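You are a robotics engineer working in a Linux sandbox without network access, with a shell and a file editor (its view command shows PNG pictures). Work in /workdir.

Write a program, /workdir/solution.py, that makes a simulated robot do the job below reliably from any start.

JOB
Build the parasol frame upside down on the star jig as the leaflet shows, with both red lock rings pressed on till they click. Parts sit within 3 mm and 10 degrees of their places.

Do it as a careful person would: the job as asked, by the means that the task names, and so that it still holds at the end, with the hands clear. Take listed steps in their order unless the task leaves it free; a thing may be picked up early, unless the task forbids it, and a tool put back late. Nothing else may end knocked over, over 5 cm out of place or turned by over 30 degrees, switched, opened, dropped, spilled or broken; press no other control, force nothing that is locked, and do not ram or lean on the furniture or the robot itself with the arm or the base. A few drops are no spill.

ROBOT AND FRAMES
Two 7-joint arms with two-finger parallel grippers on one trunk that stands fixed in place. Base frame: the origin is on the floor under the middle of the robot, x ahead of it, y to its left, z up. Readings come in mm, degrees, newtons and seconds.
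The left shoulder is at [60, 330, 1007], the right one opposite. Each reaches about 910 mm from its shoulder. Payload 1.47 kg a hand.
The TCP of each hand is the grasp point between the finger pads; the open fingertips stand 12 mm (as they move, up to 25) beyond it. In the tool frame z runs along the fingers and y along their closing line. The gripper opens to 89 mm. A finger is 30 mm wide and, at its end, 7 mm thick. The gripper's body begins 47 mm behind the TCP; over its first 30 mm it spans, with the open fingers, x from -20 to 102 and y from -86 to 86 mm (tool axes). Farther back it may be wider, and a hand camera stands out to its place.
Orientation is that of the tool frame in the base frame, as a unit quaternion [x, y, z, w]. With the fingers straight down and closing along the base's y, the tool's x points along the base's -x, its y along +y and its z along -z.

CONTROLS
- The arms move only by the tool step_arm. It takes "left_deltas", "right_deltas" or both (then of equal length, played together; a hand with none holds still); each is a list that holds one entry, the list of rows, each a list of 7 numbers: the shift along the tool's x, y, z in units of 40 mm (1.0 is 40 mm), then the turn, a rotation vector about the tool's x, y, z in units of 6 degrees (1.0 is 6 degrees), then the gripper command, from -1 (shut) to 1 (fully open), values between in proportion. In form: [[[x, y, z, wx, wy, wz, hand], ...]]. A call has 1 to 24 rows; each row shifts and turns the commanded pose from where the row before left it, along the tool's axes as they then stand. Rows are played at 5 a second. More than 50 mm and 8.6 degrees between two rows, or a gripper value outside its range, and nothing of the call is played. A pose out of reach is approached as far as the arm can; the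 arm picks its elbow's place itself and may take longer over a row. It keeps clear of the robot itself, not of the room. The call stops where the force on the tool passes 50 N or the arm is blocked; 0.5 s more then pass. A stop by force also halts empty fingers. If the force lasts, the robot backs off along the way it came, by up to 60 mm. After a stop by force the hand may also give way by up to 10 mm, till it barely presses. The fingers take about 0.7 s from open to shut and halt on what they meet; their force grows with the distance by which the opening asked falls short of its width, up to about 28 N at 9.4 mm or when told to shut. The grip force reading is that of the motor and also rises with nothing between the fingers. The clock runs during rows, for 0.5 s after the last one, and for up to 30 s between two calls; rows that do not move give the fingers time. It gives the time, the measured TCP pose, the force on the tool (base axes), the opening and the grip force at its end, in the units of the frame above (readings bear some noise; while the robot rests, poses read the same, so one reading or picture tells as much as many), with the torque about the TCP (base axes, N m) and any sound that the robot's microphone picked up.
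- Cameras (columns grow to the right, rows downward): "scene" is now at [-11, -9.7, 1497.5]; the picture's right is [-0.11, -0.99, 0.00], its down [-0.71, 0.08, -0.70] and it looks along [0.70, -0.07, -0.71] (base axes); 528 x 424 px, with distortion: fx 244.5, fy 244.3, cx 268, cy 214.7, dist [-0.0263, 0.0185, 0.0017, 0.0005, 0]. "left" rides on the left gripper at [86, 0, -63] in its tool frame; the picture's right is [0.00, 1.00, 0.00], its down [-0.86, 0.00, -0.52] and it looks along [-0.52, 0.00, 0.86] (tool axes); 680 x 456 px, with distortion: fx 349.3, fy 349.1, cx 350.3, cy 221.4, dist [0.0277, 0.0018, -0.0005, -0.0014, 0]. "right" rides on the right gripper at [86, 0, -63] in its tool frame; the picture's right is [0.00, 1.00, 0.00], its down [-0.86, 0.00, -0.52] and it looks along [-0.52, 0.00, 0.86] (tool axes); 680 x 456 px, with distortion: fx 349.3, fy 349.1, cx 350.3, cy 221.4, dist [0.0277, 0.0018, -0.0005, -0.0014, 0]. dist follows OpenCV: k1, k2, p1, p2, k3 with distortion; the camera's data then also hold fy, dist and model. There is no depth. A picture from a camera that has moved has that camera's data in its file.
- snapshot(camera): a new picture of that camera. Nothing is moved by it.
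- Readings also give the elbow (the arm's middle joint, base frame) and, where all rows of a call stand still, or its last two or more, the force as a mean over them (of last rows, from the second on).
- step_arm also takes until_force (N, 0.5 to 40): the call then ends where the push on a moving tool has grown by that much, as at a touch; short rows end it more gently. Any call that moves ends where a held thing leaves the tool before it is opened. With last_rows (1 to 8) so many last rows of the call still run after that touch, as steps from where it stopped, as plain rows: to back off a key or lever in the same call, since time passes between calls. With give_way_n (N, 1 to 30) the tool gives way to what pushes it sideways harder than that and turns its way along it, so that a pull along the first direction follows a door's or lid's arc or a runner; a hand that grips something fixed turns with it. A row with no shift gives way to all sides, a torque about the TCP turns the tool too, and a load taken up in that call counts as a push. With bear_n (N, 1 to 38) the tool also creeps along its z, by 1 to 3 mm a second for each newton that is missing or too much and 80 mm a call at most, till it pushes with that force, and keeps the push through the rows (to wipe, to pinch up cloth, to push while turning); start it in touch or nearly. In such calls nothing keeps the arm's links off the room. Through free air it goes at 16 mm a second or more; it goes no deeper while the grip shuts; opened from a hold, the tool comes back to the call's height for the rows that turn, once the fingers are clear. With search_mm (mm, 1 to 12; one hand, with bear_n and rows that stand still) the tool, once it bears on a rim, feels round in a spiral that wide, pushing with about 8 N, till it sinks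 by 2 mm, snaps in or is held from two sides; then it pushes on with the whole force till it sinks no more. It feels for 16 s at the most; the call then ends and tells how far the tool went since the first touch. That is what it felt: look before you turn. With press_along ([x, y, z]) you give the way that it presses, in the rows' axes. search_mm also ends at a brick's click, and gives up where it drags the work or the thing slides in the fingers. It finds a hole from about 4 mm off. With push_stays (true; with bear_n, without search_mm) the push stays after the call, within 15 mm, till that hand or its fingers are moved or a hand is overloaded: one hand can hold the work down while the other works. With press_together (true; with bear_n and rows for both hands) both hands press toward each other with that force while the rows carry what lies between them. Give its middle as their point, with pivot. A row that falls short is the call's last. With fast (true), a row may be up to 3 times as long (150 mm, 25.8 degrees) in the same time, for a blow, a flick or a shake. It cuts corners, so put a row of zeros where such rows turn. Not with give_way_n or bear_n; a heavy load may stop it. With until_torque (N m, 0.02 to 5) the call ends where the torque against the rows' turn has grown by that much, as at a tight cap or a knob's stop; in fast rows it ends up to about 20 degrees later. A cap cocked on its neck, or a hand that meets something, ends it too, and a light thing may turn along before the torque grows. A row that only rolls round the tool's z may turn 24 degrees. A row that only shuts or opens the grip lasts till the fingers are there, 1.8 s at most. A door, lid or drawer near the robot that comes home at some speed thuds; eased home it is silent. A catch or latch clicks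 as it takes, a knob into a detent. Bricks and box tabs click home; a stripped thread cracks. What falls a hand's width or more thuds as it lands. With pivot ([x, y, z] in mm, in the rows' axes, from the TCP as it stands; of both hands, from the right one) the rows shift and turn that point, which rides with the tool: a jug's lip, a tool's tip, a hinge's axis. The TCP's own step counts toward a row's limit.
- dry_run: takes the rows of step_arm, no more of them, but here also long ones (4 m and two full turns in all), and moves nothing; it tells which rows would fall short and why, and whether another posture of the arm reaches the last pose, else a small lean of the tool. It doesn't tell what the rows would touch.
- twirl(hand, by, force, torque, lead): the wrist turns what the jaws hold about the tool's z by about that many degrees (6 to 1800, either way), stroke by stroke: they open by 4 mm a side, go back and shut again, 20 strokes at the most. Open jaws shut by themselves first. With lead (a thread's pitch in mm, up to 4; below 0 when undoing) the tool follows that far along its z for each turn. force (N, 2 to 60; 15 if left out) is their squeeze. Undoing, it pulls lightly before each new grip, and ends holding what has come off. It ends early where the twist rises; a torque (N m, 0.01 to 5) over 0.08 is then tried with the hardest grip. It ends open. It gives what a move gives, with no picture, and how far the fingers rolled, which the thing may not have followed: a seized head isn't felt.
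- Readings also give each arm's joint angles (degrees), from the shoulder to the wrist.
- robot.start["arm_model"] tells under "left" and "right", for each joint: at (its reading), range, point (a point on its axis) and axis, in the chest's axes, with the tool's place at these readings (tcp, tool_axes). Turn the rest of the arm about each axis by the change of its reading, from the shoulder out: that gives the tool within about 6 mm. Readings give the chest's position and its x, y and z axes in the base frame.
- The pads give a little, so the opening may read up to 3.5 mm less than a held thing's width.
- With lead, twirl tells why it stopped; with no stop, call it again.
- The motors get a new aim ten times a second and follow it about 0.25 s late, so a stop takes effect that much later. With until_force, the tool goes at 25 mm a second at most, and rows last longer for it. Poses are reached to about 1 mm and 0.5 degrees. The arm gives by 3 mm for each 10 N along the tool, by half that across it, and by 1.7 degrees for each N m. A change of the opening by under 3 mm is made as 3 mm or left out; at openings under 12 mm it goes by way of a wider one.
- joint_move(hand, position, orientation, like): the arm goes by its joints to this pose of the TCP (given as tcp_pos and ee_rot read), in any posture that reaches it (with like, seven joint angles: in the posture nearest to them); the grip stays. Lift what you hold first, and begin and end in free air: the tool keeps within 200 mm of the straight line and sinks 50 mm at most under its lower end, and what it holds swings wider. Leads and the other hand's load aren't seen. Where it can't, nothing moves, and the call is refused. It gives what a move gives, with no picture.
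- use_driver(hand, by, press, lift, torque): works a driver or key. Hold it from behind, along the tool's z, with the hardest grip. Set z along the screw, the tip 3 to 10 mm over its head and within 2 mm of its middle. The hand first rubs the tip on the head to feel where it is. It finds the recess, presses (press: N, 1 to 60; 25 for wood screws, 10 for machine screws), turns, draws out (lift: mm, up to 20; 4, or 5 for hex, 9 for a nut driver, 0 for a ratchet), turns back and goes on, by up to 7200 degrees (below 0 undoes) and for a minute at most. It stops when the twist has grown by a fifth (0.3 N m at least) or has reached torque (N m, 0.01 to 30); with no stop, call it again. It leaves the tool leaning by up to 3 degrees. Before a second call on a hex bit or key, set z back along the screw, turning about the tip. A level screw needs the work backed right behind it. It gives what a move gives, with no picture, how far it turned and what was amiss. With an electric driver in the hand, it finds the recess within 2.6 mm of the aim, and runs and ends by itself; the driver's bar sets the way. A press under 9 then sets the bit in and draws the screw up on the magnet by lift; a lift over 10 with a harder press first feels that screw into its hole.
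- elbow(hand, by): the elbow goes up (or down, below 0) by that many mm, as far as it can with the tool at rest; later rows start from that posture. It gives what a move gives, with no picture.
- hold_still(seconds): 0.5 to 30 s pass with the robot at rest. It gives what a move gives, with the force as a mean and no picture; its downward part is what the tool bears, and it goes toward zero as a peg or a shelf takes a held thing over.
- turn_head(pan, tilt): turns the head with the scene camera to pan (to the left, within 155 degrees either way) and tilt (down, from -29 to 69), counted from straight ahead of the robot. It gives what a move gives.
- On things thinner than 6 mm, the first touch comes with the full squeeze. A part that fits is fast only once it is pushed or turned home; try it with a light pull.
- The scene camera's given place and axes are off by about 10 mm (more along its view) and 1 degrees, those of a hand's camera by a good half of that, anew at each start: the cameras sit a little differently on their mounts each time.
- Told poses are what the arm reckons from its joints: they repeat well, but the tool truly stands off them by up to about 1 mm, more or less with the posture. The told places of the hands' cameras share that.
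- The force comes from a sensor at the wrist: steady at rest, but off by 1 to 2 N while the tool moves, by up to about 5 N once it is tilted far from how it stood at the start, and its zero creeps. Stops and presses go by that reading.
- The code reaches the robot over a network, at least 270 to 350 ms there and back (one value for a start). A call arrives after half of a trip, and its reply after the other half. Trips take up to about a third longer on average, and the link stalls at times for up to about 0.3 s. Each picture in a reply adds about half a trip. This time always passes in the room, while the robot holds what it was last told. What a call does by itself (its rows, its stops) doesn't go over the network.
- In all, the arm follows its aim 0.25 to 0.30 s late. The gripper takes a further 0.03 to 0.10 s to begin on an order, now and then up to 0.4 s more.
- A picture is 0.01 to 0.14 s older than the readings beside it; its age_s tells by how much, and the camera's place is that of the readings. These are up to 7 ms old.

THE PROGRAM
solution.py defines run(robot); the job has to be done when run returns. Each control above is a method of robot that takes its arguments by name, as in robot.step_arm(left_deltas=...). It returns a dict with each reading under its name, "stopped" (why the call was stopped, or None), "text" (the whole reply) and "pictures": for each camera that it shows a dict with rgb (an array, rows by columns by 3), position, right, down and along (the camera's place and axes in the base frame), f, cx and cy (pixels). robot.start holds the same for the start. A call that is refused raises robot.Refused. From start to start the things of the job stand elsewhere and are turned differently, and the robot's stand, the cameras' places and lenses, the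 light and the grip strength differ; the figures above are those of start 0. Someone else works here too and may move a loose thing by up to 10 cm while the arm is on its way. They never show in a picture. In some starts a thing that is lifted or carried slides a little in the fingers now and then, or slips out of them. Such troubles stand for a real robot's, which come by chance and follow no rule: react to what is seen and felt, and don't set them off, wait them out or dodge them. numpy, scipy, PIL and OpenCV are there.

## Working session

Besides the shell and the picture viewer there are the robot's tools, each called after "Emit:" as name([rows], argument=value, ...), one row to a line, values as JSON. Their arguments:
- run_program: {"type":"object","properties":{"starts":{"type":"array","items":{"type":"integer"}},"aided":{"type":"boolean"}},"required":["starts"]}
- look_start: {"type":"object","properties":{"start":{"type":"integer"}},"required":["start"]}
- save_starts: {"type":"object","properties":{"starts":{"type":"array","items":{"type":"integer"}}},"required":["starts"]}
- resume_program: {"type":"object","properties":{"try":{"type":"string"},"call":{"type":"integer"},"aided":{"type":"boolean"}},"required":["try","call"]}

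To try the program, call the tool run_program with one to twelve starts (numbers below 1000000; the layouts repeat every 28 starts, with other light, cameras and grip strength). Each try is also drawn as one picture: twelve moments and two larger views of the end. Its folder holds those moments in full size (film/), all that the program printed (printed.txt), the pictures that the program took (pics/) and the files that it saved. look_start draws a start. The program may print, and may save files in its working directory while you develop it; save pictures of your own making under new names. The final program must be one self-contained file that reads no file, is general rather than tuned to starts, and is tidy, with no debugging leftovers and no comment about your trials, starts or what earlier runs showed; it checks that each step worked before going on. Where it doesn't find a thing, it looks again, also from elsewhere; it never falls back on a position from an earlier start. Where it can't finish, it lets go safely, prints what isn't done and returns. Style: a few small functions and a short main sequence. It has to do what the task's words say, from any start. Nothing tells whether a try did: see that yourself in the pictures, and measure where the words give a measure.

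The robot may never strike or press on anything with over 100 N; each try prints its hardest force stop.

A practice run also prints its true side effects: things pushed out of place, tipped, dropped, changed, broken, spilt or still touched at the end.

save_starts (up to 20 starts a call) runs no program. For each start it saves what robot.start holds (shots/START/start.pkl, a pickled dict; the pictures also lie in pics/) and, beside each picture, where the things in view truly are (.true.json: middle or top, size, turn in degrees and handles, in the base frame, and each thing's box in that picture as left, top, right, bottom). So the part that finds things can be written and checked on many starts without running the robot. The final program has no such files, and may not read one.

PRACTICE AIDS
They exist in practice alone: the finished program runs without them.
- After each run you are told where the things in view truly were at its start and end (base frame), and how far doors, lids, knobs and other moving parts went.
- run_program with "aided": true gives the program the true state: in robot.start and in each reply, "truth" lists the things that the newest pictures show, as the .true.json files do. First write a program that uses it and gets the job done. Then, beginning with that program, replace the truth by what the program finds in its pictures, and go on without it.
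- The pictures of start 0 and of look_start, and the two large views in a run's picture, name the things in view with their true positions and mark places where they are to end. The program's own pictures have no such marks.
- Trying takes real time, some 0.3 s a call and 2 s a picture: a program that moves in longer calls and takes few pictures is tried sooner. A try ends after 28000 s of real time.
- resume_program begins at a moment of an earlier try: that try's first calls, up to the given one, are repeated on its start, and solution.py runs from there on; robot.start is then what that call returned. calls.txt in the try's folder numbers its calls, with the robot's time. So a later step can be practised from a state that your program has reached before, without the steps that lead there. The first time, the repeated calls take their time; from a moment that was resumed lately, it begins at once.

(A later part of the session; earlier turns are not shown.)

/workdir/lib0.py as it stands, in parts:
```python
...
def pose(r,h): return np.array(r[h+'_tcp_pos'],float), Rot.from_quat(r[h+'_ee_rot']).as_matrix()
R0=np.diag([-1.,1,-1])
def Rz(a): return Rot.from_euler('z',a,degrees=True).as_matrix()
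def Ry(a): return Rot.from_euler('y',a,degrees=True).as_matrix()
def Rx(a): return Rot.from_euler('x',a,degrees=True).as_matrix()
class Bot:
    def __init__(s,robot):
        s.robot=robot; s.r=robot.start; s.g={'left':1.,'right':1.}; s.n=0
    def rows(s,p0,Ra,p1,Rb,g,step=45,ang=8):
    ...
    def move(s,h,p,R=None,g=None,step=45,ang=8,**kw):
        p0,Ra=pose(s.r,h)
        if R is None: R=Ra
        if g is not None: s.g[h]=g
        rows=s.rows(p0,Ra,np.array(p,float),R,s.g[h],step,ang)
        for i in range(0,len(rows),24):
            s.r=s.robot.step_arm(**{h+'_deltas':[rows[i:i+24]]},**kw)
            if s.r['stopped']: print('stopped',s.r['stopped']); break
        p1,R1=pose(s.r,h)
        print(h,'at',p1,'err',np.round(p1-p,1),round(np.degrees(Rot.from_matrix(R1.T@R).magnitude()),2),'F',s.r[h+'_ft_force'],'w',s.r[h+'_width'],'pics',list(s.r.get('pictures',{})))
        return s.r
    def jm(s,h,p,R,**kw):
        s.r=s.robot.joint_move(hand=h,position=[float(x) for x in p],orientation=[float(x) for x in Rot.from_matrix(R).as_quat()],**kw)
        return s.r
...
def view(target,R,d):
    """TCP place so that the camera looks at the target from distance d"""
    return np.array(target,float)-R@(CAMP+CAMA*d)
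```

View /workdir/pics/a.png

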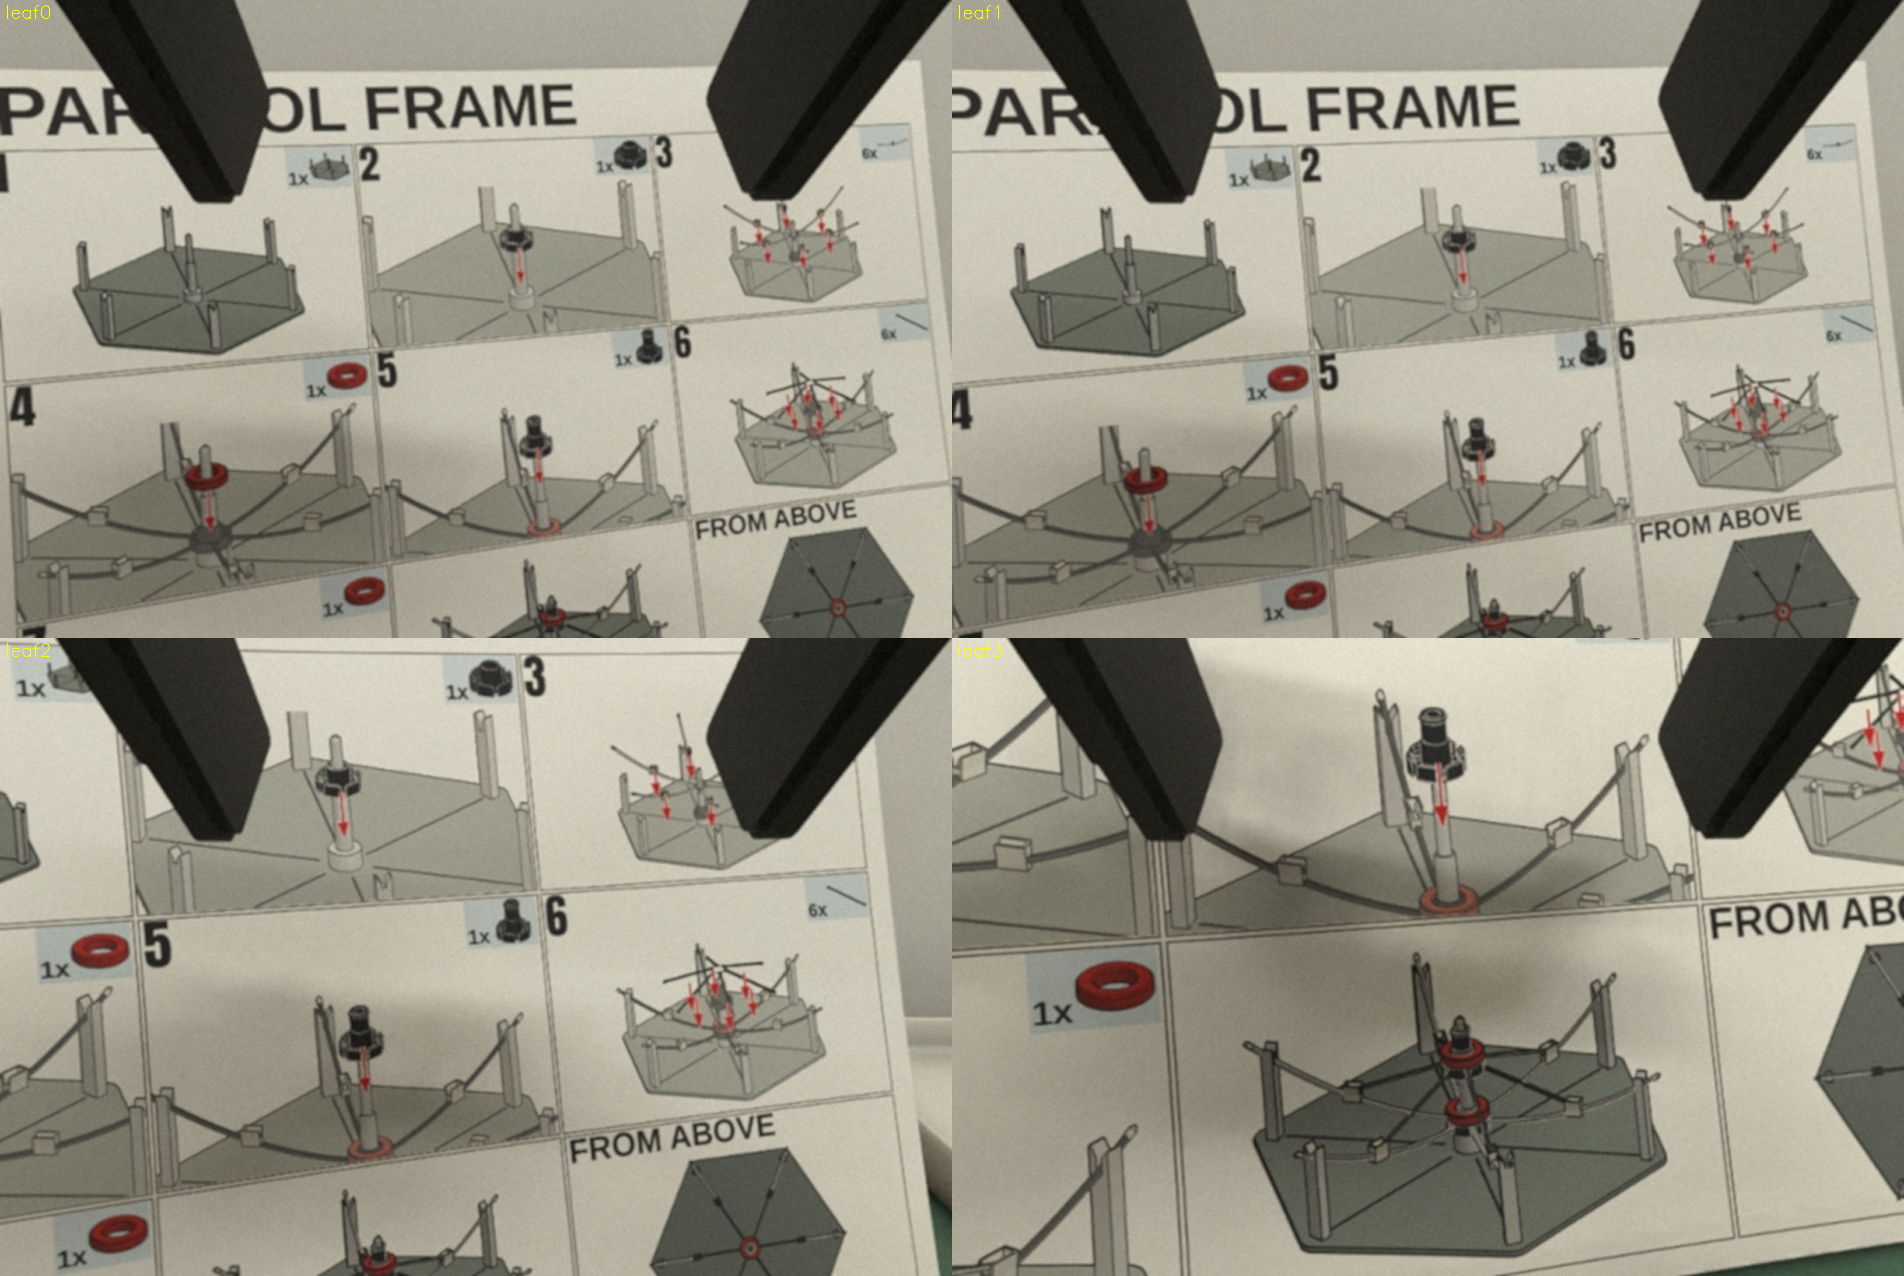

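View /workdir/pics/b.png

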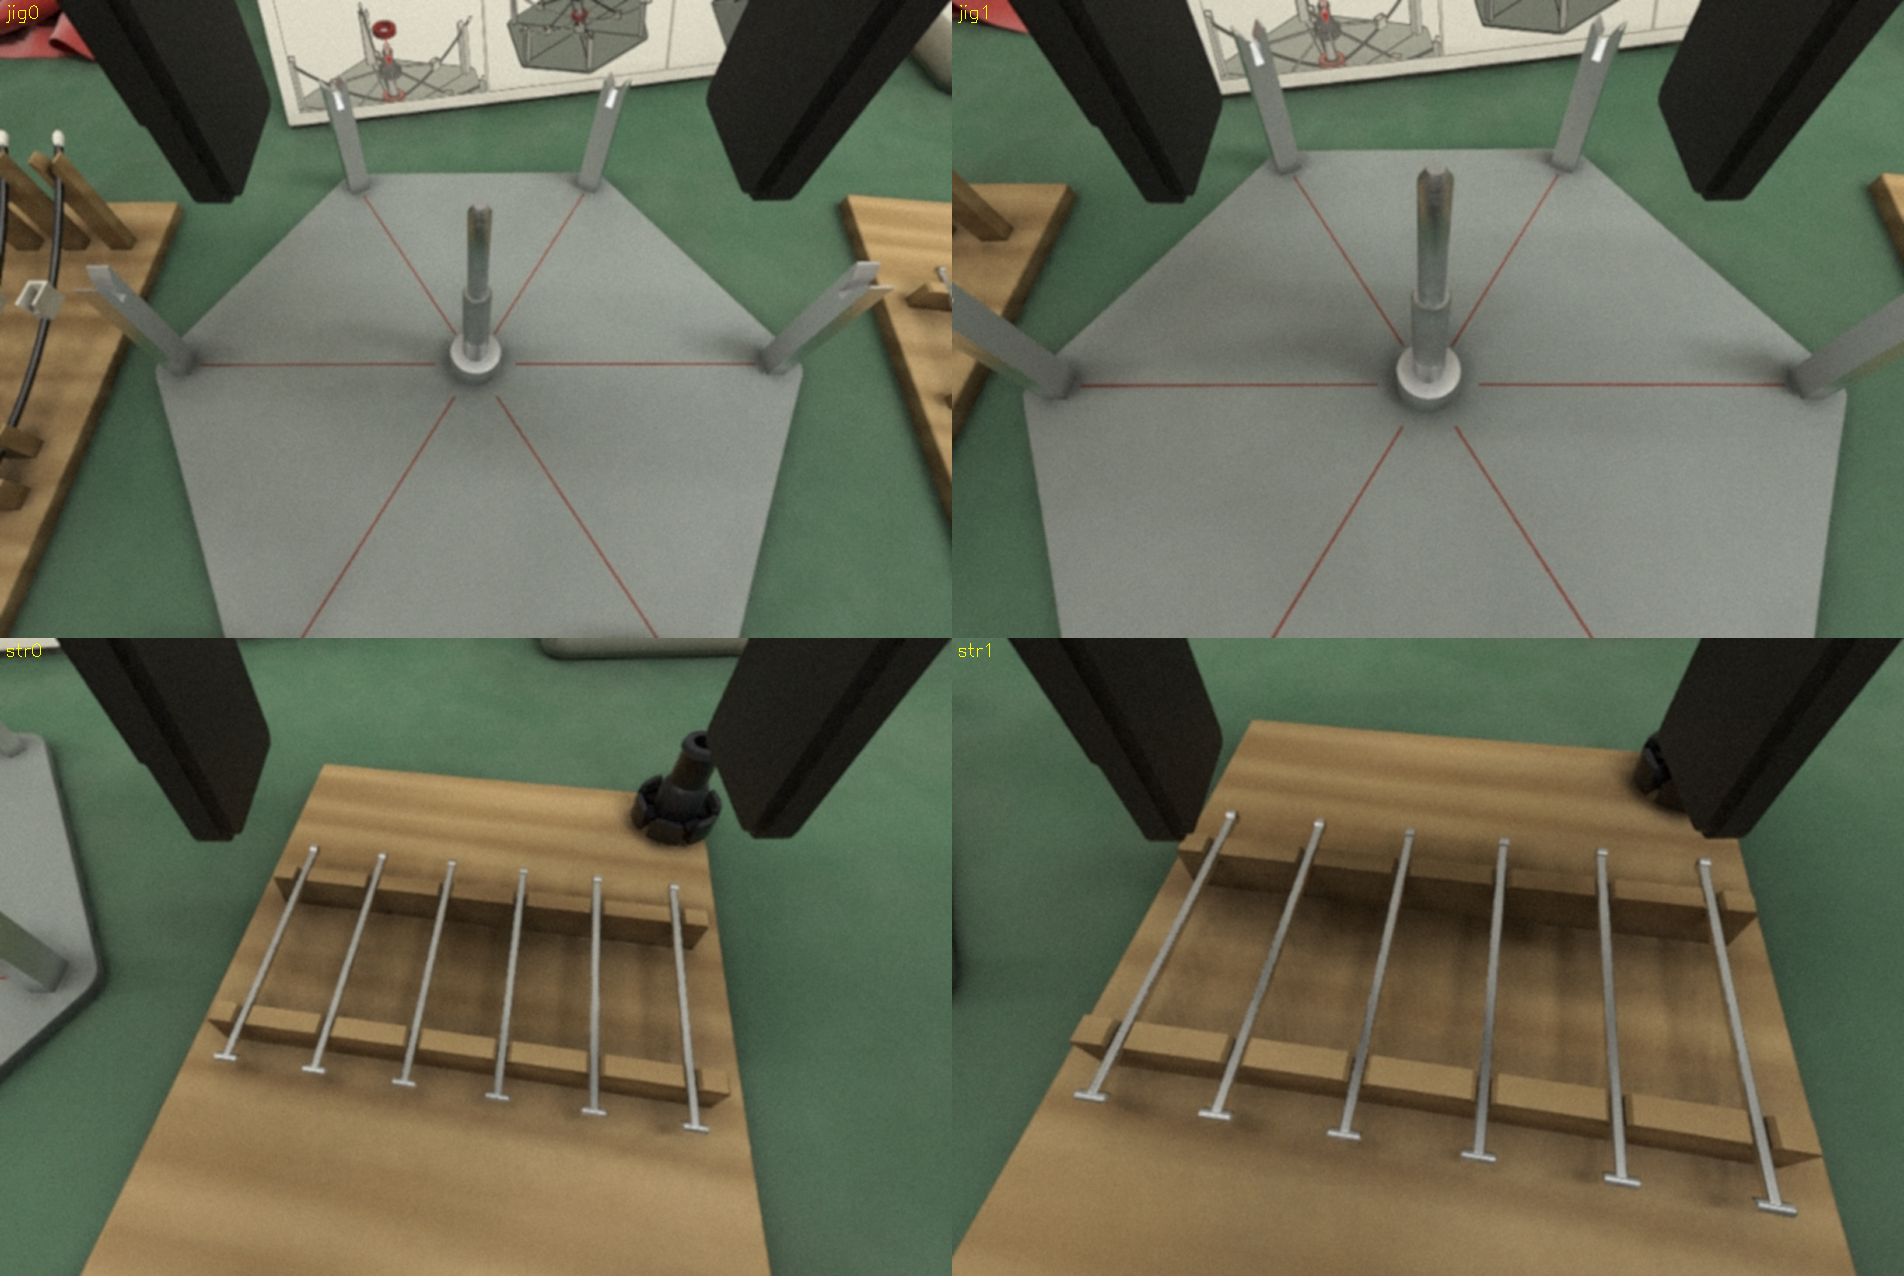

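View /workdir/pics/c.png

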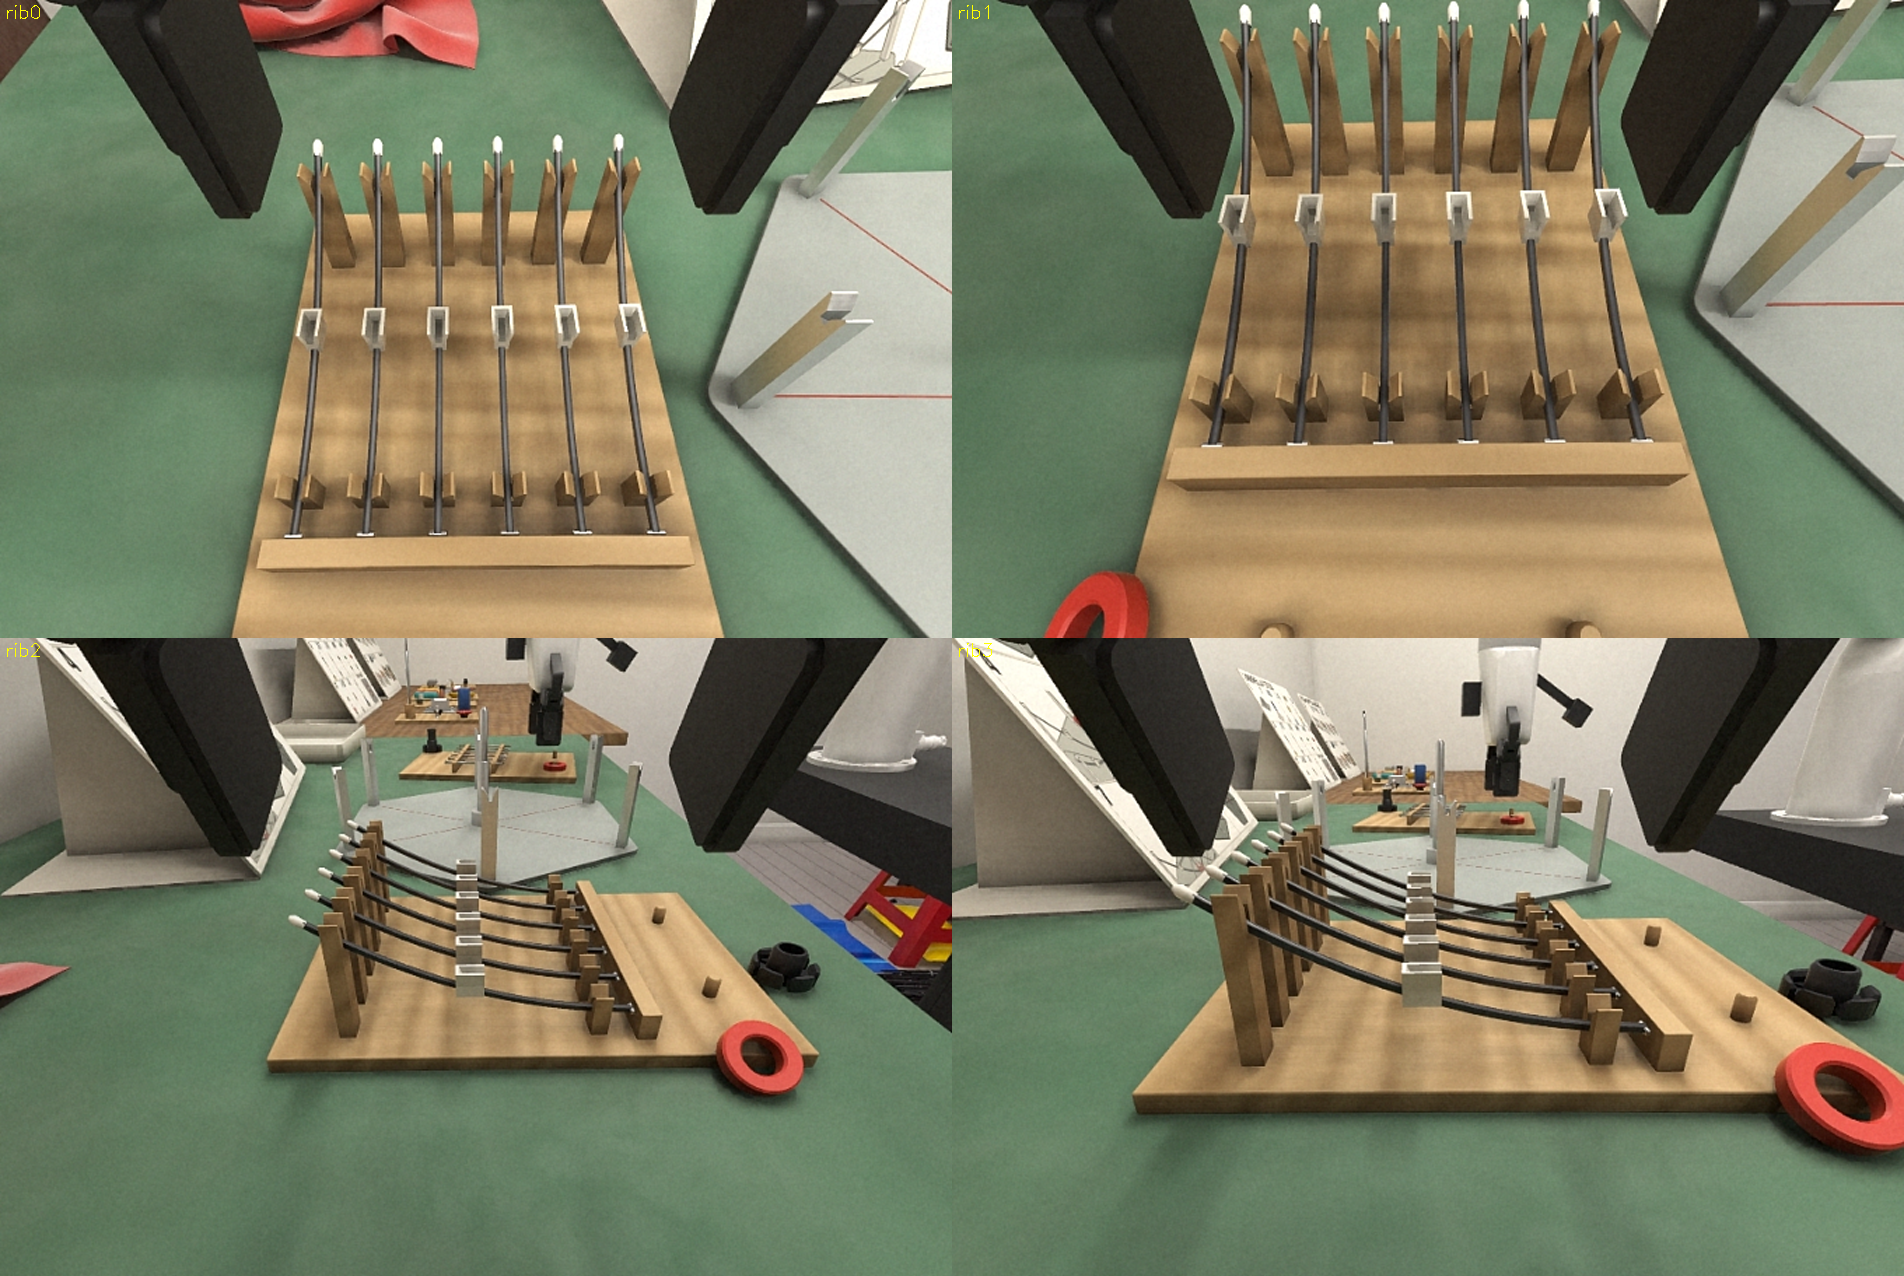

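View /workdir/pics/d.png

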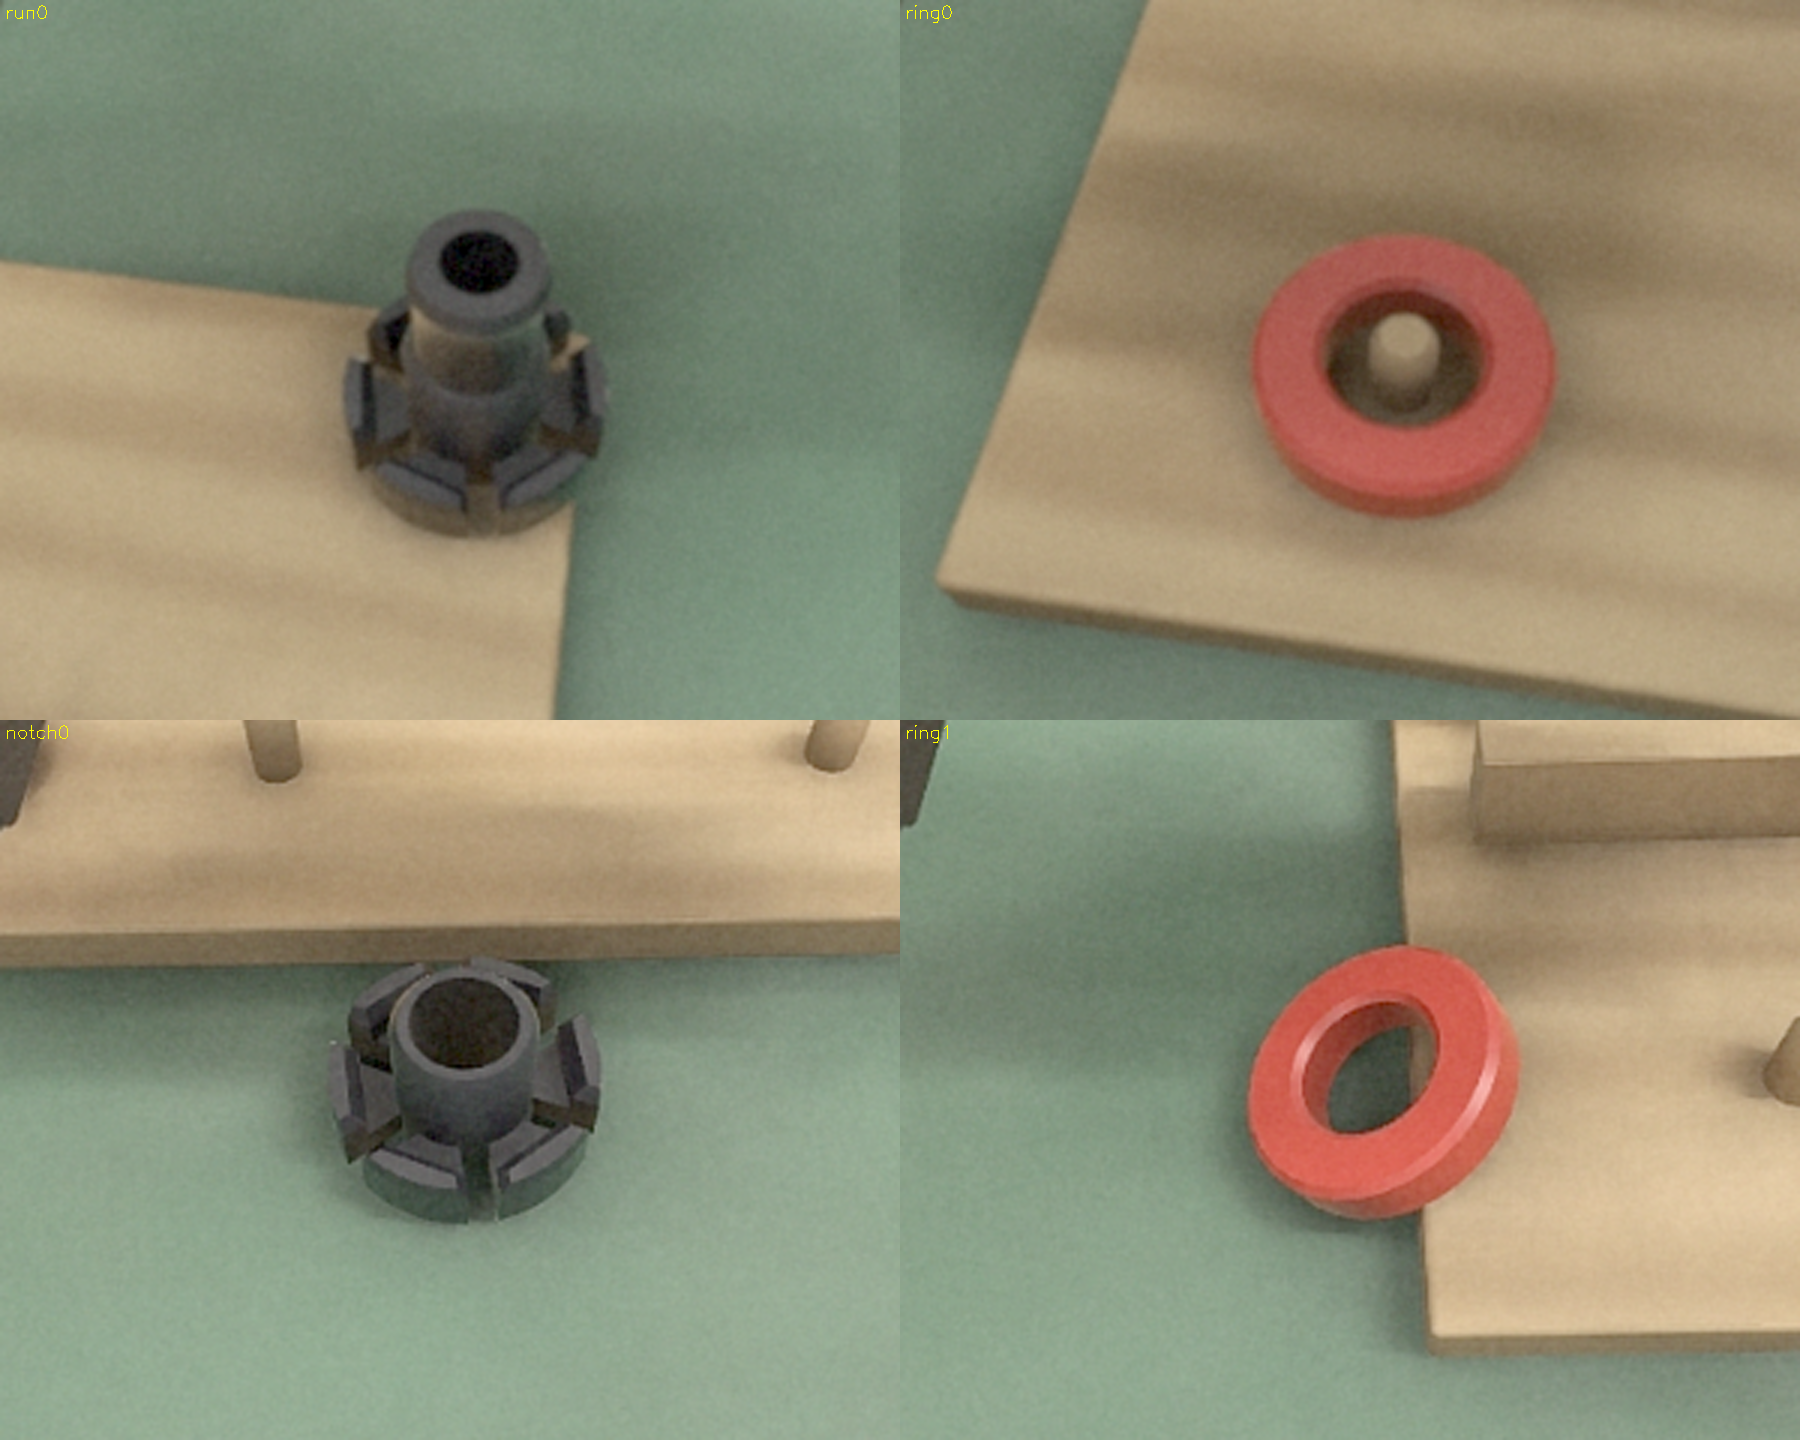

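```bash
cd /workdir; cat >> lib0.py <<'E'
def tool(yaw,pitch=0,roll=0):
    """camera side towards yaw, fingers leaning towards yaw by pitch"""
    return Rz(yaw)@Ry(-pitch)@Rx(roll)@np.diag([1.,-1,-1])
def still(b,h,n=2,g=None):
    if g is not None: b.g[h]=g
    b.r=b.robot.step_arm(**{h+'_deltas':[[[0,0,0,0,0,0,b.g[h]]]*n]}); return b.r
def snap2(b,cam,name):
    r=b.robot.snapshot(camera=cam); pic=r['pictures'][cam]
    cv2.imwrite(name+'.png',pic['rgb'][:,:,::-1])
    pickle.dump({k:v for k,v in r.items()},open(name+'.pkl','wb'))
    return r
E
cat > solution.py <<'E'
import sys,time; sys.path.insert(0,'/workdir')
from lib0 import *
def show(r,h,tag): print(tag,r['clock'],r[h+'_tcp_pos'],r[h+'_ee_rot'],r[h+'_joint angles'],r[h+'_ft_force'],r[h+'_width'])
def run(robot):
    b=Bot(robot); J=np.array([615,-65,746.])
    b.jm('right',[420,-400,980],tool(0,0)); show(b.r,'right','jm')
    h='left'
    b.jm(h,[520,100,980],tool(-20,20)); show(b.r,h,'jm')
    show(still(b,h),h,'still'); show(still(b,h),h,'still')
    for d in (0.3,0.3,0.3,-0.3,-0.3,-0.3,1,-1):
        b.r=robot.step_arm(left_deltas=[[[0,d/40,0,0,0,0,1]]]); show(b.r,h,f'y{d}')
    show(still(b,h),h,'still')
    b.r=robot.step_arm(left_deltas=[[[0,1,0,0,0,0,1]]*2]); show(b.r,h,'y80')
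    show(still(b,h),h,'still'); show(still(b,h),h,'still')
    b.r=robot.step_arm(left_deltas=[[[0,-1,0,0,0,0,1]]*2]); show(b.r,h,'y-80')
    show(robot.hold_still(seconds=0.5),h,'hold'); b.r=robot.hold_still(seconds=2); show(b.r,h,'hold')
    for h,y0 in (('left',-35),('right',25)):
        for i,(yaw,p,ro,d) in enumerate([(0,31,0,260),(50,31,0,260),(100,10,0,250),(0,5,0,260),(-50,20,0,260),(-100,10,0,250),(0,45,0,330),(0,30,20,280),(0,30,-20,280)]):
            R=tool(y0+yaw,p,ro)
            b.move(h,view(J,R,d),R); still(b,h); r=snap2(b,h,f'cal_{h}{i}'); show(r,h,'cal')
        R=tool(y0,31); b.move(h,view(J+[-40,0,0],R,260),R)
        for w in (89,60,36,20,0):
            still(b,h,6,w/44.5-1); r=snap2(b,h,f'fin_{h}{w}'); show(r,h,'fin')
        still(b,h,4,1.)
        b.move(h,[450,350 if h=='left' else -350,980],tool(0,0))
    print([k for k in r], r['text'])
E
```

```text
(no output)
```

Emit:
run_program(starts=[0])

```text
start 0: the program crashed; ended at 31 s after 22 calls; force stops 0; side effects: none; picture: runs/006_start0/film.png
truly, at the start (base frame, mm): star jig middle [615.0, -65.0, 797.0], turned -90.0 degrees; wide notch middle [452.0, 213.0, 750.0], turned 8.0 degrees; wide runner middle [688.0, -441.0, 767.0], turned 123.0 degrees; curved rib middle [630.0, 266.0, 785.0], turned 1.0 degrees; silver stretcher middle [621.0, -293.0, 761.0], turned -9.0 degrees; curved rib middle [631.0, 240.0, 785.0], turned 1.0 degrees; silver stretcher middle [617.0, -318.0, 761.0], turned -9.0 degrees; curved rib middle [631.0, 214.0, 785.0], turned 1.0 degrees; silver stretcher middle [613.0, -344.0, 761.0], turned -9.0 degrees; curved rib middle [631.0, 188.0, 785.0], turned 1.0 degrees; silver stretcher middle [609.0, -370.0, 761.0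], turned -9.0 degrees; curved rib middle [631.0, 162.0, 785.0], turned 1.0 degrees; silver stretcher middle [605.0, -395.0, 761.0], turned -9.0 degrees; curved rib middle [632.0, 136.0, 785.0], turned 1.0 degrees; silver stretcher middle [601.0, -421.0, 761.0], turned -9.0 degrees; red lock ring middle [505.0, 289.0, 751.0], turned 98.0 degrees
truly, at the end (base frame, mm): star jig middle [615.0, -65.0, 797.0], turned -90.0 degrees; wide notch middle [452.0, 213.0, 750.0], turned 8.0 degrees; wide runner middle [688.0, -441.0, 767.0], turned 123.0 degrees; curved rib middle [630.0, 266.0, 785.0], turned 1.0 degrees; silver stretcher middle [621.0, -293.0, 761.0], turned -9.0 degrees; curved rib middle [631.0, 240.0, 785.0], turned 1.0 degrees; silver stretcher middle [617.0, -318.0, 761.0], turned -9.0 degrees; curved rib middle [631.0, 214.0, 785.0], turned 1.0 degrees; silver stretcher middle [613.0, -344.0, 761.0], turned -9.0 degrees; curved rib middle [631.0, 188.0, 785.0], turned 1.0 degrees; curved rib middle [631.0, 162.0, 785.0], turned 1.0 degrees; curved rib middle [632.0, 136.0, 785.0], turned 1.0 degrees; red lock ring middle [505.0, 289.0, 751.0], turned 98.0 degrees; red lock ring middle [505.0, -300.0, 753.0], turned -99.0 degrees; curved rib holder middle [601.0, 201.0, 775.0], turned -89.0 degrees; stretcher holder middle [592.0, -354.0, 752.0], turned -99.0 degrees
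97, -0.171, 0.171, 0.03] [30.4, -4.7, -3.1, 126.8, -4.4, 38.1, 10.3] [-0.4, 0.0, -0.2] 88.8
y0.3 12.2 [519.1, 99.1, 980.3] [0.97, -0.171, 0.17, 0.03] [30.5, -4.8, -3.0, 126.9, -4.5, 38.2, 10.5] [-0.2, 0.0, -0.4] 88.8
y-0.3 13.2 [519.2, 99.1, 980.4] [0.97, -0.171, 0.171, 0.03] [30.5, -4.8, -3.0, 126.9, -4.5, 38.2, 10.5] [-0.1, -0.1, -0.4] 88.8
y-0.3 14.3 [520.7, 99.9, 980.5] [0.97, -0.17, 0.171, 0.03] [30.4, -4.7, -3.1, 126.8, -4.4, 38.2, 10.3] [-0.3, 0.1, -0.4] 88.8
y-0.3 15.3 [520.6, 99.8, 980.4] [0.97, -0.171, 0.171, 0.03] [30.4, -4.7, -3.1, 126.8, -4.4, 38.2, 10.3] [-0.2, 0.2, -0.3] 88.8
y1 16.3 [519.2, 98.8, 980.3] [0.97, -0.171, 0.17, 0.03] [30.5, -4.8, -3.0, 126.9, -4.5, 38.2, 10.5] [-0.5, 0.0, 0.0] 88.8
y-1 17.4 [520.5, 100.1, 980.4] [0.97, -0.17, 0.171, 0.03] [30.4, -4.7, -3.1, 126.8, -4.4, 38.2, 10.3] [-0.4, -0.2, -0.2] 88.8
still 18.6 [520.4, 99.9, 980.3] [0.97, -0.171, 0.171, 0.03] [30.4, -4.7, -3.1, 126.8, -4.4, 38.2, 10.3] [-0.3, -0.2, -0.2] 88.8
y80 19.8 [493.1, 25.5, 980.0] [0.97, -0.17, 0.171, 0.029] [34.0, -1.5, 2.8, 123.0, -9.0, 39.7, 22.9] [-0.5, 0.1, 0.2] 88.8
still 21.1 [492.6, 25.2, 980.0] [0.97, -0.171, 0.171, 0.03] [34.0, -1.6, 2.8, 123.1, -8.8, 39.6, 22.7] [-0.4, 0.1, -0.1] 88.8
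still 22.3 [492.7, 25.2, 979.9] [0.97, -0.171, 0.171, 0.03] [34.0, -1.6, 2.8, 123.1, -8.8, 39.6, 22.7] [-0.4, 0.1, -0.2] 88.8
y-80 23.5 [519.8, 99.9, 979.6] [0.97, -0.171, 0.171, 0.031] [29.5, -4.8, -2.2, 127.0, -4.1, 37.9, 10.0] [-0.1, 0.0, -0.2] 88.8
hold 24.8 [520.0, 99.8, 980.1] [0.97, -0.171, 0.171, 0.03] [29.5, -4.7, -2.2, 126.9, -4.3, 38.1, 10.3] [0.0, -0.1, -0.4] 88.8
hold 27.6 [520.0, 99.8, 980.1] [0.97, -0.171, 0.171, 0.03] [29.5, -4.7, -2.2, 126.9, -4.3, 38.1, 10.3] [0.0, 0.0, -0.4] 88.8
left at [582.1 -41.9 908. ] err [0.  0.1 0.3] 0.36 F [-0.1, 0.1, 0.3] w 88.8 pics []
Traceback (most recent call last):
  File "solution.py", line 20, in run
    b.move(h,view(J,R,d),R); still(b,h); r=snap2(b,h,f'cal_{h}{i}'); show(r,h,'cal')
                                                                     ~~~~^^^^^^^^^^^
  File "solution.py", line 3, in show
    def show(r,h,tag): print(tag,r['clock'],r[h+'_tcp_pos'],r[h+'_ee_rot'],r[h+'_joint angles'],r[h+'_ft_force'],r[h+'_width'])
                                 ~^^^^^^^^^
KeyError: 'clock'
```

```bash
cd /workdir; cat runs/006*/printed.txt | cut -c1-220 | grep -v "^left at\|^right at"
```

```text
jm 3.1 [420.4, -399.7, 980.1] [1.0, -0.001, 0.002, -0.003] [-53.2, -26.1, 36.9, 134.6, 16.9, 67.6, -25.7] [0.1, 0.0, 0.4] 88.8
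jm 6.6 [520.2, 99.3, 979.8] [0.97, -0.17, 0.17, 0.031] [30.5, -4.6, -3.1, 126.7, -4.3, 38.2, 10.4] [-0.1, 0.2, -0.4] 88.8
still 7.9 [520.5, 99.8, 980.4] [0.97, -0.171, 0.171, 0.03] [30.4, -4.7, -3.1, 126.8, -4.4, 38.2, 10.3] [-0.3, 0.0, -0.1] 88.8
still 9.1 [520.5, 99.8, 980.4] [0.97, -0.171, 0.171, 0.03] [30.4, -4.7, -3.1, 126.8, -4.4, 38.2, 10.3] [-0.3, -0.1, -0.3] 88.8
y0.3 10.1 [520.5, 99.8, 980.4] [0.97, -0.171, 0.171, 0.03] [30.4, -4.7, -3.1, 126.8, -4.4, 38.2, 10.3] [-0.4, -0.1, -0.1] 88.8
y0.3 11.2 [520.5, 99.8, 980.4] [0.97, -0.171, 0.171, 0.03] [30.4, -4.7, -3.1, 126.8, -4.4, 38.1, 10.3] [-0.4, 0.0, -0.2] 88.8
y0.3 12.2 [519.1, 99.1, 980.3] [0.97, -0.171, 0.17, 0.03] [30.5, -4.8, -3.0, 126.9, -4.5, 38.2, 10.5] [-0.2, 0.0, -0.4] 88.8
y-0.3 13.2 [519.2, 99.1, 980.4] [0.97, -0.171, 0.171, 0.03] [30.5, -4.8, -3.0, 126.9, -4.5, 38.2, 10.5] [-0.1, -0.1, -0.4] 88.8
y-0.3 14.3 [520.7, 99.9, 980.5] [0.97, -0.17, 0.171, 0.03] [30.4, -4.7, -3.1, 126.8, -4.4, 38.2, 10.3] [-0.3, 0.1, -0.4] 88.8
y-0.3 15.3 [520.6, 99.8, 980.4] [0.97, -0.171, 0.171, 0.03] [30.4, -4.7, -3.1, 126.8, -4.4, 38.2, 10.3] [-0.2, 0.2, -0.3] 88.8
y1 16.3 [519.2, 98.8, 980.3] [0.97, -0.171, 0.17, 0.03] [30.5, -4.8, -3.0, 126.9, -4.5, 38.2, 10.5] [-0.5, 0.0, 0.0] 88.8
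y-1 17.4 [520.5, 100.1, 980.4] [0.97, -0.17, 0.171, 0.03] [30.4, -4.7, -3.1, 126.8, -4.4, 38.2, 10.3] [-0.4, -0.2, -0.2] 88.8
still 18.6 [520.4, 99.9, 980.3] [0.97, -0.171, 0.171, 0.03] [30.4, -4.7, -3.1, 126.8, -4.4, 38.2, 10.3] [-0.3, -0.2, -0.2] 88.8
y80 19.8 [493.1, 25.5, 980.0] [0.97, -0.17, 0.171, 0.029] [34.0, -1.5, 2.8, 123.0, -9.0, 39.7, 22.9] [-0.5, 0.1, 0.2] 88.8
still 21.1 [492.6, 25.2, 980.0] [0.97, -0.171, 0.171, 0.03] [34.0, -1.6, 2.8, 123.1, -8.8, 39.6, 22.7] [-0.4, 0.1, -0.1] 88.8
still 22.3 [492.7, 25.2, 979.9] [0.97, -0.171, 0.171, 0.03] [34.0, -1.6, 2.8, 123.1, -8.8, 39.6, 22.7] [-0.4, 0.1, -0.2] 88.8
y-80 23.5 [519.8, 99.9, 979.6] [0.97, -0.171, 0.171, 0.031] [29.5, -4.8, -2.2, 127.0, -4.1, 37.9, 10.0] [-0.1, 0.0, -0.2] 88.8
hold 24.8 [520.0, 99.8, 980.1] [0.97, -0.171, 0.171, 0.03] [29.5, -4.7, -2.2, 126.9, -4.3, 38.1, 10.3] [0.0, -0.1, -0.4] 88.8
hold 27.6 [520.0, 99.8, 980.1] [0.97, -0.171, 0.171, 0.03] [29.5, -4.7, -2.2, 126.9, -4.3, 38.1, 10.3] [0.0, 0.0, -0.4] 88.8
Traceback (most recent call last):
  File "solution.py", line 20, in run
    b.move(h,view(J,R,d),R); still(b,h); r=snap2(b,h,f'cal_{h}{i}'); show(r,h,'cal')
                                                                     ~~~~^^^^^^^^^^^
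  File "solution.py", line 3, in show
    def show(r,h,tag): print(tag,r['clock'],r[h+'_tcp_pos'],r[h+'_ee_rot'],r[h+'_joint angles'],r[h+'_ft_force'],r[h+'_width'])
                                 ~^^^^^^^^^
KeyError: 'clock'
```

```bash
cd /workdir; python3 - <<'E'
s=open('lib0.py').read()
s=s.replace("s.g={'left':1.,'right':1.}; s.n=0","s.g={'left':1.,'right':1.}; s.n=0; s.c={h:pose(s.r,h) for h in s.g}")
s=s.replace("p0,Ra=pose(s.r,h)\n        if R is None","p0,Ra=s.c[h]\n        if R is None")
s=s.replace("        p1,R1=pose(s.r,h)\n","        p1,R1=pose(s.r,h)\n        s.c[h]=(p1,R1) if s.r['stopped'] or np.linalg.norm(p1-p)>8 else (np.array(p,float),R)\n")
s=s.replace("**kw)\n        return s.r\n    def snap","**kw)\n        s.c[h]=(np.array(p,float),R)\n        return s.r\n    def snap")
s=s.replace("pickle.dump({k:v for k,v in r.items()},open(name+'.pkl','wb'))\n    return r","r={**b.r,**r}; pickle.dump(r,open(name+'.pkl','wb'))\n    return r")
open('lib0.py','w').write(s)
E
cat > solution.py <<'E'
import sys,time; sys.path.insert(0,'/workdir')
from lib0 import *
def show(r,h,tag): print(tag,r['clock'],r[h+'_tcp_pos'],r[h+'_joint angles'],r[h+'_width'])
def run(robot):
    b=Bot(robot); J=np.array([615,-65,746.])
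    b.jm('right',[420,-400,980],tool(0,0)); show(b.r,'right','jm')
    h='left'
    b.jm(h,[520,100,980],tool(-20,20)); show(b.r,h,'jm')
    for h,y0 in (('left',-35),('right',25)):
        for i,(yaw,p,ro,d) in enumerate([(0,31,0,260),(50,31,0,260),(100,10,0,250),(0,5,0,260),(-50,20,0,260),(-100,10,0,250),(0,45,0,330),(0,30,20,280),(0,30,-20,280)]):
            R=tool(y0+yaw,p,ro)
            b.move(h,view(J,R,d),R); still(b,h); r=snap2(b,h,f'cal_{h}{i}'); show(r,h,'cal')
        R=tool(y0,31); b.move(h,view(J+[-40,0,0],R,260),R)
        for w in (89,60,36,20,0):
            still(b,h,6,w/44.5-1); r=snap2(b,h,f'fin_{h}{w}'); show(r,h,'fin')
        still(b,h,4,1.)
        b.move(h,[450,350 if h=='left' else -350,980],tool(0,0))
    # the right gripper as the left camera sees it
    R=tool(-90,0)@Rz(180)@Ry(0); R=Rz(-90)@Ry(-50)@R0
    b.jm('left',view([480,-100,1000],R,250),R); still(b,'left')
    for nm,yaw in (('x',0),('y',-90)):
        b.move('right',[480,-100,940],tool(yaw,0))
        for w in (89,36,0):
            still(b,'right',6,w/44.5-1); r=snap2(b,'left',f'grip_{nm}{w}'); show(r,'right','grip')
    print(r['text'])
E
```

```text
(no output)
```

Emit:
run_program(starts=[0], aided=true)

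```text
start 0: the program ran to its end; ended at 151 s after 98 calls; force stops 0; side effects: none; picture: runs/007_start0/film.png
truly, at the start (base frame, mm): star jig middle [615.0, -65.0, 797.0], turned -90.0 degrees; wide notch middle [452.0, 213.0, 750.0], turned 8.0 degrees; wide runner middle [688.0, -441.0, 767.0], turned 123.0 degrees; curved rib middle [630.0, 266.0, 785.0], turned 1.0 degrees; silver stretcher middle [621.0, -293.0, 761.0], turned -9.0 degrees; curved rib middle [631.0, 240.0, 785.0], turned 1.0 degrees; silver stretcher middle [617.0, -318.0, 761.0], turned -9.0 degrees; curved rib middle [631.0, 214.0, 785.0], turned 1.0 degrees; silver stretcher middle [613.0, -344.0, 761.0], turned -9.0 degrees; curved rib middle [631.0, 188.0, 785.0], turned 1.0 degrees; silver stretcher middle [609.0, -370.0, 761.0], turned -9.0 degrees; curved rib middle [631.0, 162.0, 785.0], turned 1.0 degrees; silver stretcher middle [605.0, -395.0, 761.0], turned -9.0 degrees; curved rib middle [632.0, 136.0, 785.0], turned 1.0 degrees; silver stretcher middle [601.0, -421.0, 761.0], turned -9.0 degrees; red lock ring middle [505.0, 289.0, 751.0], turned 98.0 degrees
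truly, at the end (base frame, mm): star jig middle [615.0, -65.0, 797.0], turned -90.0 degrees; wide notch middle [452.0, 213.0, 750.0], turned 8.0 degrees; wide runner middle [688.0, -441.0, 767.0], turned 123.0 degrees; curved rib middle [630.0, 266.0, 785.0], turned 1.0 degrees; silver stretcher middle [621.0, -293.0, 761.0], turned -9.0 degrees; curved rib middle [631.0, 240.0, 785.0], turned 1.0 degrees; silver stretcher middle [617.0, -318.0, 761.0], turned -9.0 degrees; curved rib middle [631.0, 214.0, 785.0], turned 1.0 degrees; silver stretcher middle [613.0, -344.0, 761.0], turned -9.0 degrees; curved rib middle [631.0, 188.0, 785.0], turned 1.0 degrees; silver stretcher middle [609.0, -370.0, 761.0], turned -9.0 degrees; curved rib middle [631.0, 162.0, 785.0], turned 1.0 degrees; silver stretcher middle [605.0, -395.0, 761.0], turned -9.0 degrees; curved rib middle [632.0, 136.0, 785.0], turned 1.0 degrees; silver stretcher middle [601.0, -421.0, 761.0], turned -9.0 degrees; red lock ring middle [505.0, 289.0, 751.0], turned 98.0 degrees
07.7] [-49.6, 49.1, 76.0, 112.1, -32.9, 38.8, -38.9] 88.8
right at [605.1 -51.4 902. ] err [-0.3 -0.2 -0. ] 0.2 F [0.4, 0.0, -0.9] w 88.8 pics []
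cal 76.9 [604.9, -51.3, 902.0] [-20.5, 55.0, 70.0, 81.3, -41.8, 76.2, -76.4] 88.8
right at [646.3 -49.7 909.2] err [-0.2  0.6  0.2] 0.13 F [0.0, -0.2, -0.4] w 88.8 pics []
cal 82.0 [646.1, -50.7, 909.3] [-7.4, 44.3, 48.9, 78.5, -35.2, 67.4, 19.0] 88.8
right at [607.1 -61.9 911.7] err [-0.1 -0.5 -0.7] 0.2 F [-0.3, -0.2, -0.3] w 88.8 pics []
cal 85.9 [607.4, -61.7, 912.1] [-1.0, 27.2, 38.0, 99.6, -41.9, 54.6, 81.2] 88.8
right at [619.8 -81.3 902.1] err [ 0.4 -0.1  0.1] 0.1 F [-0.3, -0.1, 0.1] w 88.8 pics []
cal 89.9 [619.6, -81.4, 902.1] [4.9, 36.3, 31.2, 81.9, -29.3, 71.4, 117.0] 88.8
right at [ 528.5 -104.7  962.1] err [-0.6  0.3  0.9] 0.19 F [-0.3, 0.0, -1.3] w 88.8 pics []
cal 95.3 [528.8, -105.0, 962.0] [19.8, -6.1, 1.1, 147.4, -23.9, -7.0, 21.0] 88.8
right at [ 612.6 -132.9  919.6] err [0.7 0.1 0.4] 0.23 F [0.2, -0.2, -1.7] w 88.8 pics []
cal 99.8 [612.4, -133.0, 919.6] [18.8, 13.0, -5.0, 117.4, 50.6, 34.8, -55.3] 88.8
right at [560.4 -23.4 918.8] err [-0.5  0.3 -0.4] 0.26 F [-0.4, -0.3, -0.1] w 88.8 pics []
cal 103.5 [560.7, -23.8, 918.9] [71.9, 15.9, -37.0, 118.6, -36.1, 29.0, 47.6] 88.8
right at [538.  -81.9 907.5] err [-0.6  0.1 -0.2] 0.26 F [0.3, -0.7, -1.2] w 88.8 pics []
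fin 107.6 [538.4, -81.6, 907.9] [52.8, 3.8, -25.1, 137.3, 0.4, 8.3, 2.9] 88.8
fin 110.5 [538.4, -81.6, 907.9] [52.8, 3.8, -25.1, 137.3, 0.4, 8.3, 2.9] 60.0
fin 113.4 [538.4, -81.6, 907.9] [52.8, 3.8, -25.1, 137.3, 0.4, 8.3, 2.9] 36.0
fin 116.1 [538.4, -81.6, 907.9] [52.8, 3.8, -25.1, 137.3, 0.4, 8.3, 2.9] 20.0
fin 118.8 [538.4, -81.6, 907.9] [52.8, 3.8, -25.1, 137.3, 0.4, 8.3, 2.9] 0.0
right at [ 449.  -350.3  980. ] err [-1.  -0.3  0. ] 0.23 F [0.1, -0.2, -0.3] w 88.8 pics []
right at [480.3 -99.3 939.4] err [ 0.3  0.7 -0.6] 0.0 F [0.2, -0.1, -0.7] w 88.8 pics []
grip 132.5 [479.6, -99.8, 939.2] [48.0, 3.5, -19.6, 117.8, 1.5, 58.8, 27.5] 88.8
grip 135.4 [479.6, -99.8, 939.2] [48.0, 3.5, -19.6, 117.8, 1.5, 58.8, 27.5] 35.6
grip 138.3 [479.6, -99.8, 939.2] [48.0, 3.5, -19.6, 117.8, 1.5, 58.8, 27.5] 0.0
right at [479.9 -99.7 939.4] err [-0.1  0.3 -0.6] 0.26 F [0.3, -0.2, -0.5] w 0.0 pics []
grip 144.6 [479.9, -99.7, 939.5] [48.2, 3.5, -19.9, 117.7, 1.7, 58.9, 117.3] 88.8
grip 147.5 [479.9, -99.7, 939.5] [48.2, 3.5, -19.9, 117.7, 1.7, 58.9, 117.3] 36.0
grip 150.4 [479.9, -99.7, 939.5] [48.2, 3.5, -19.9, 117.7, 1.7, 58.9, 117.3] 0.0
taken
```

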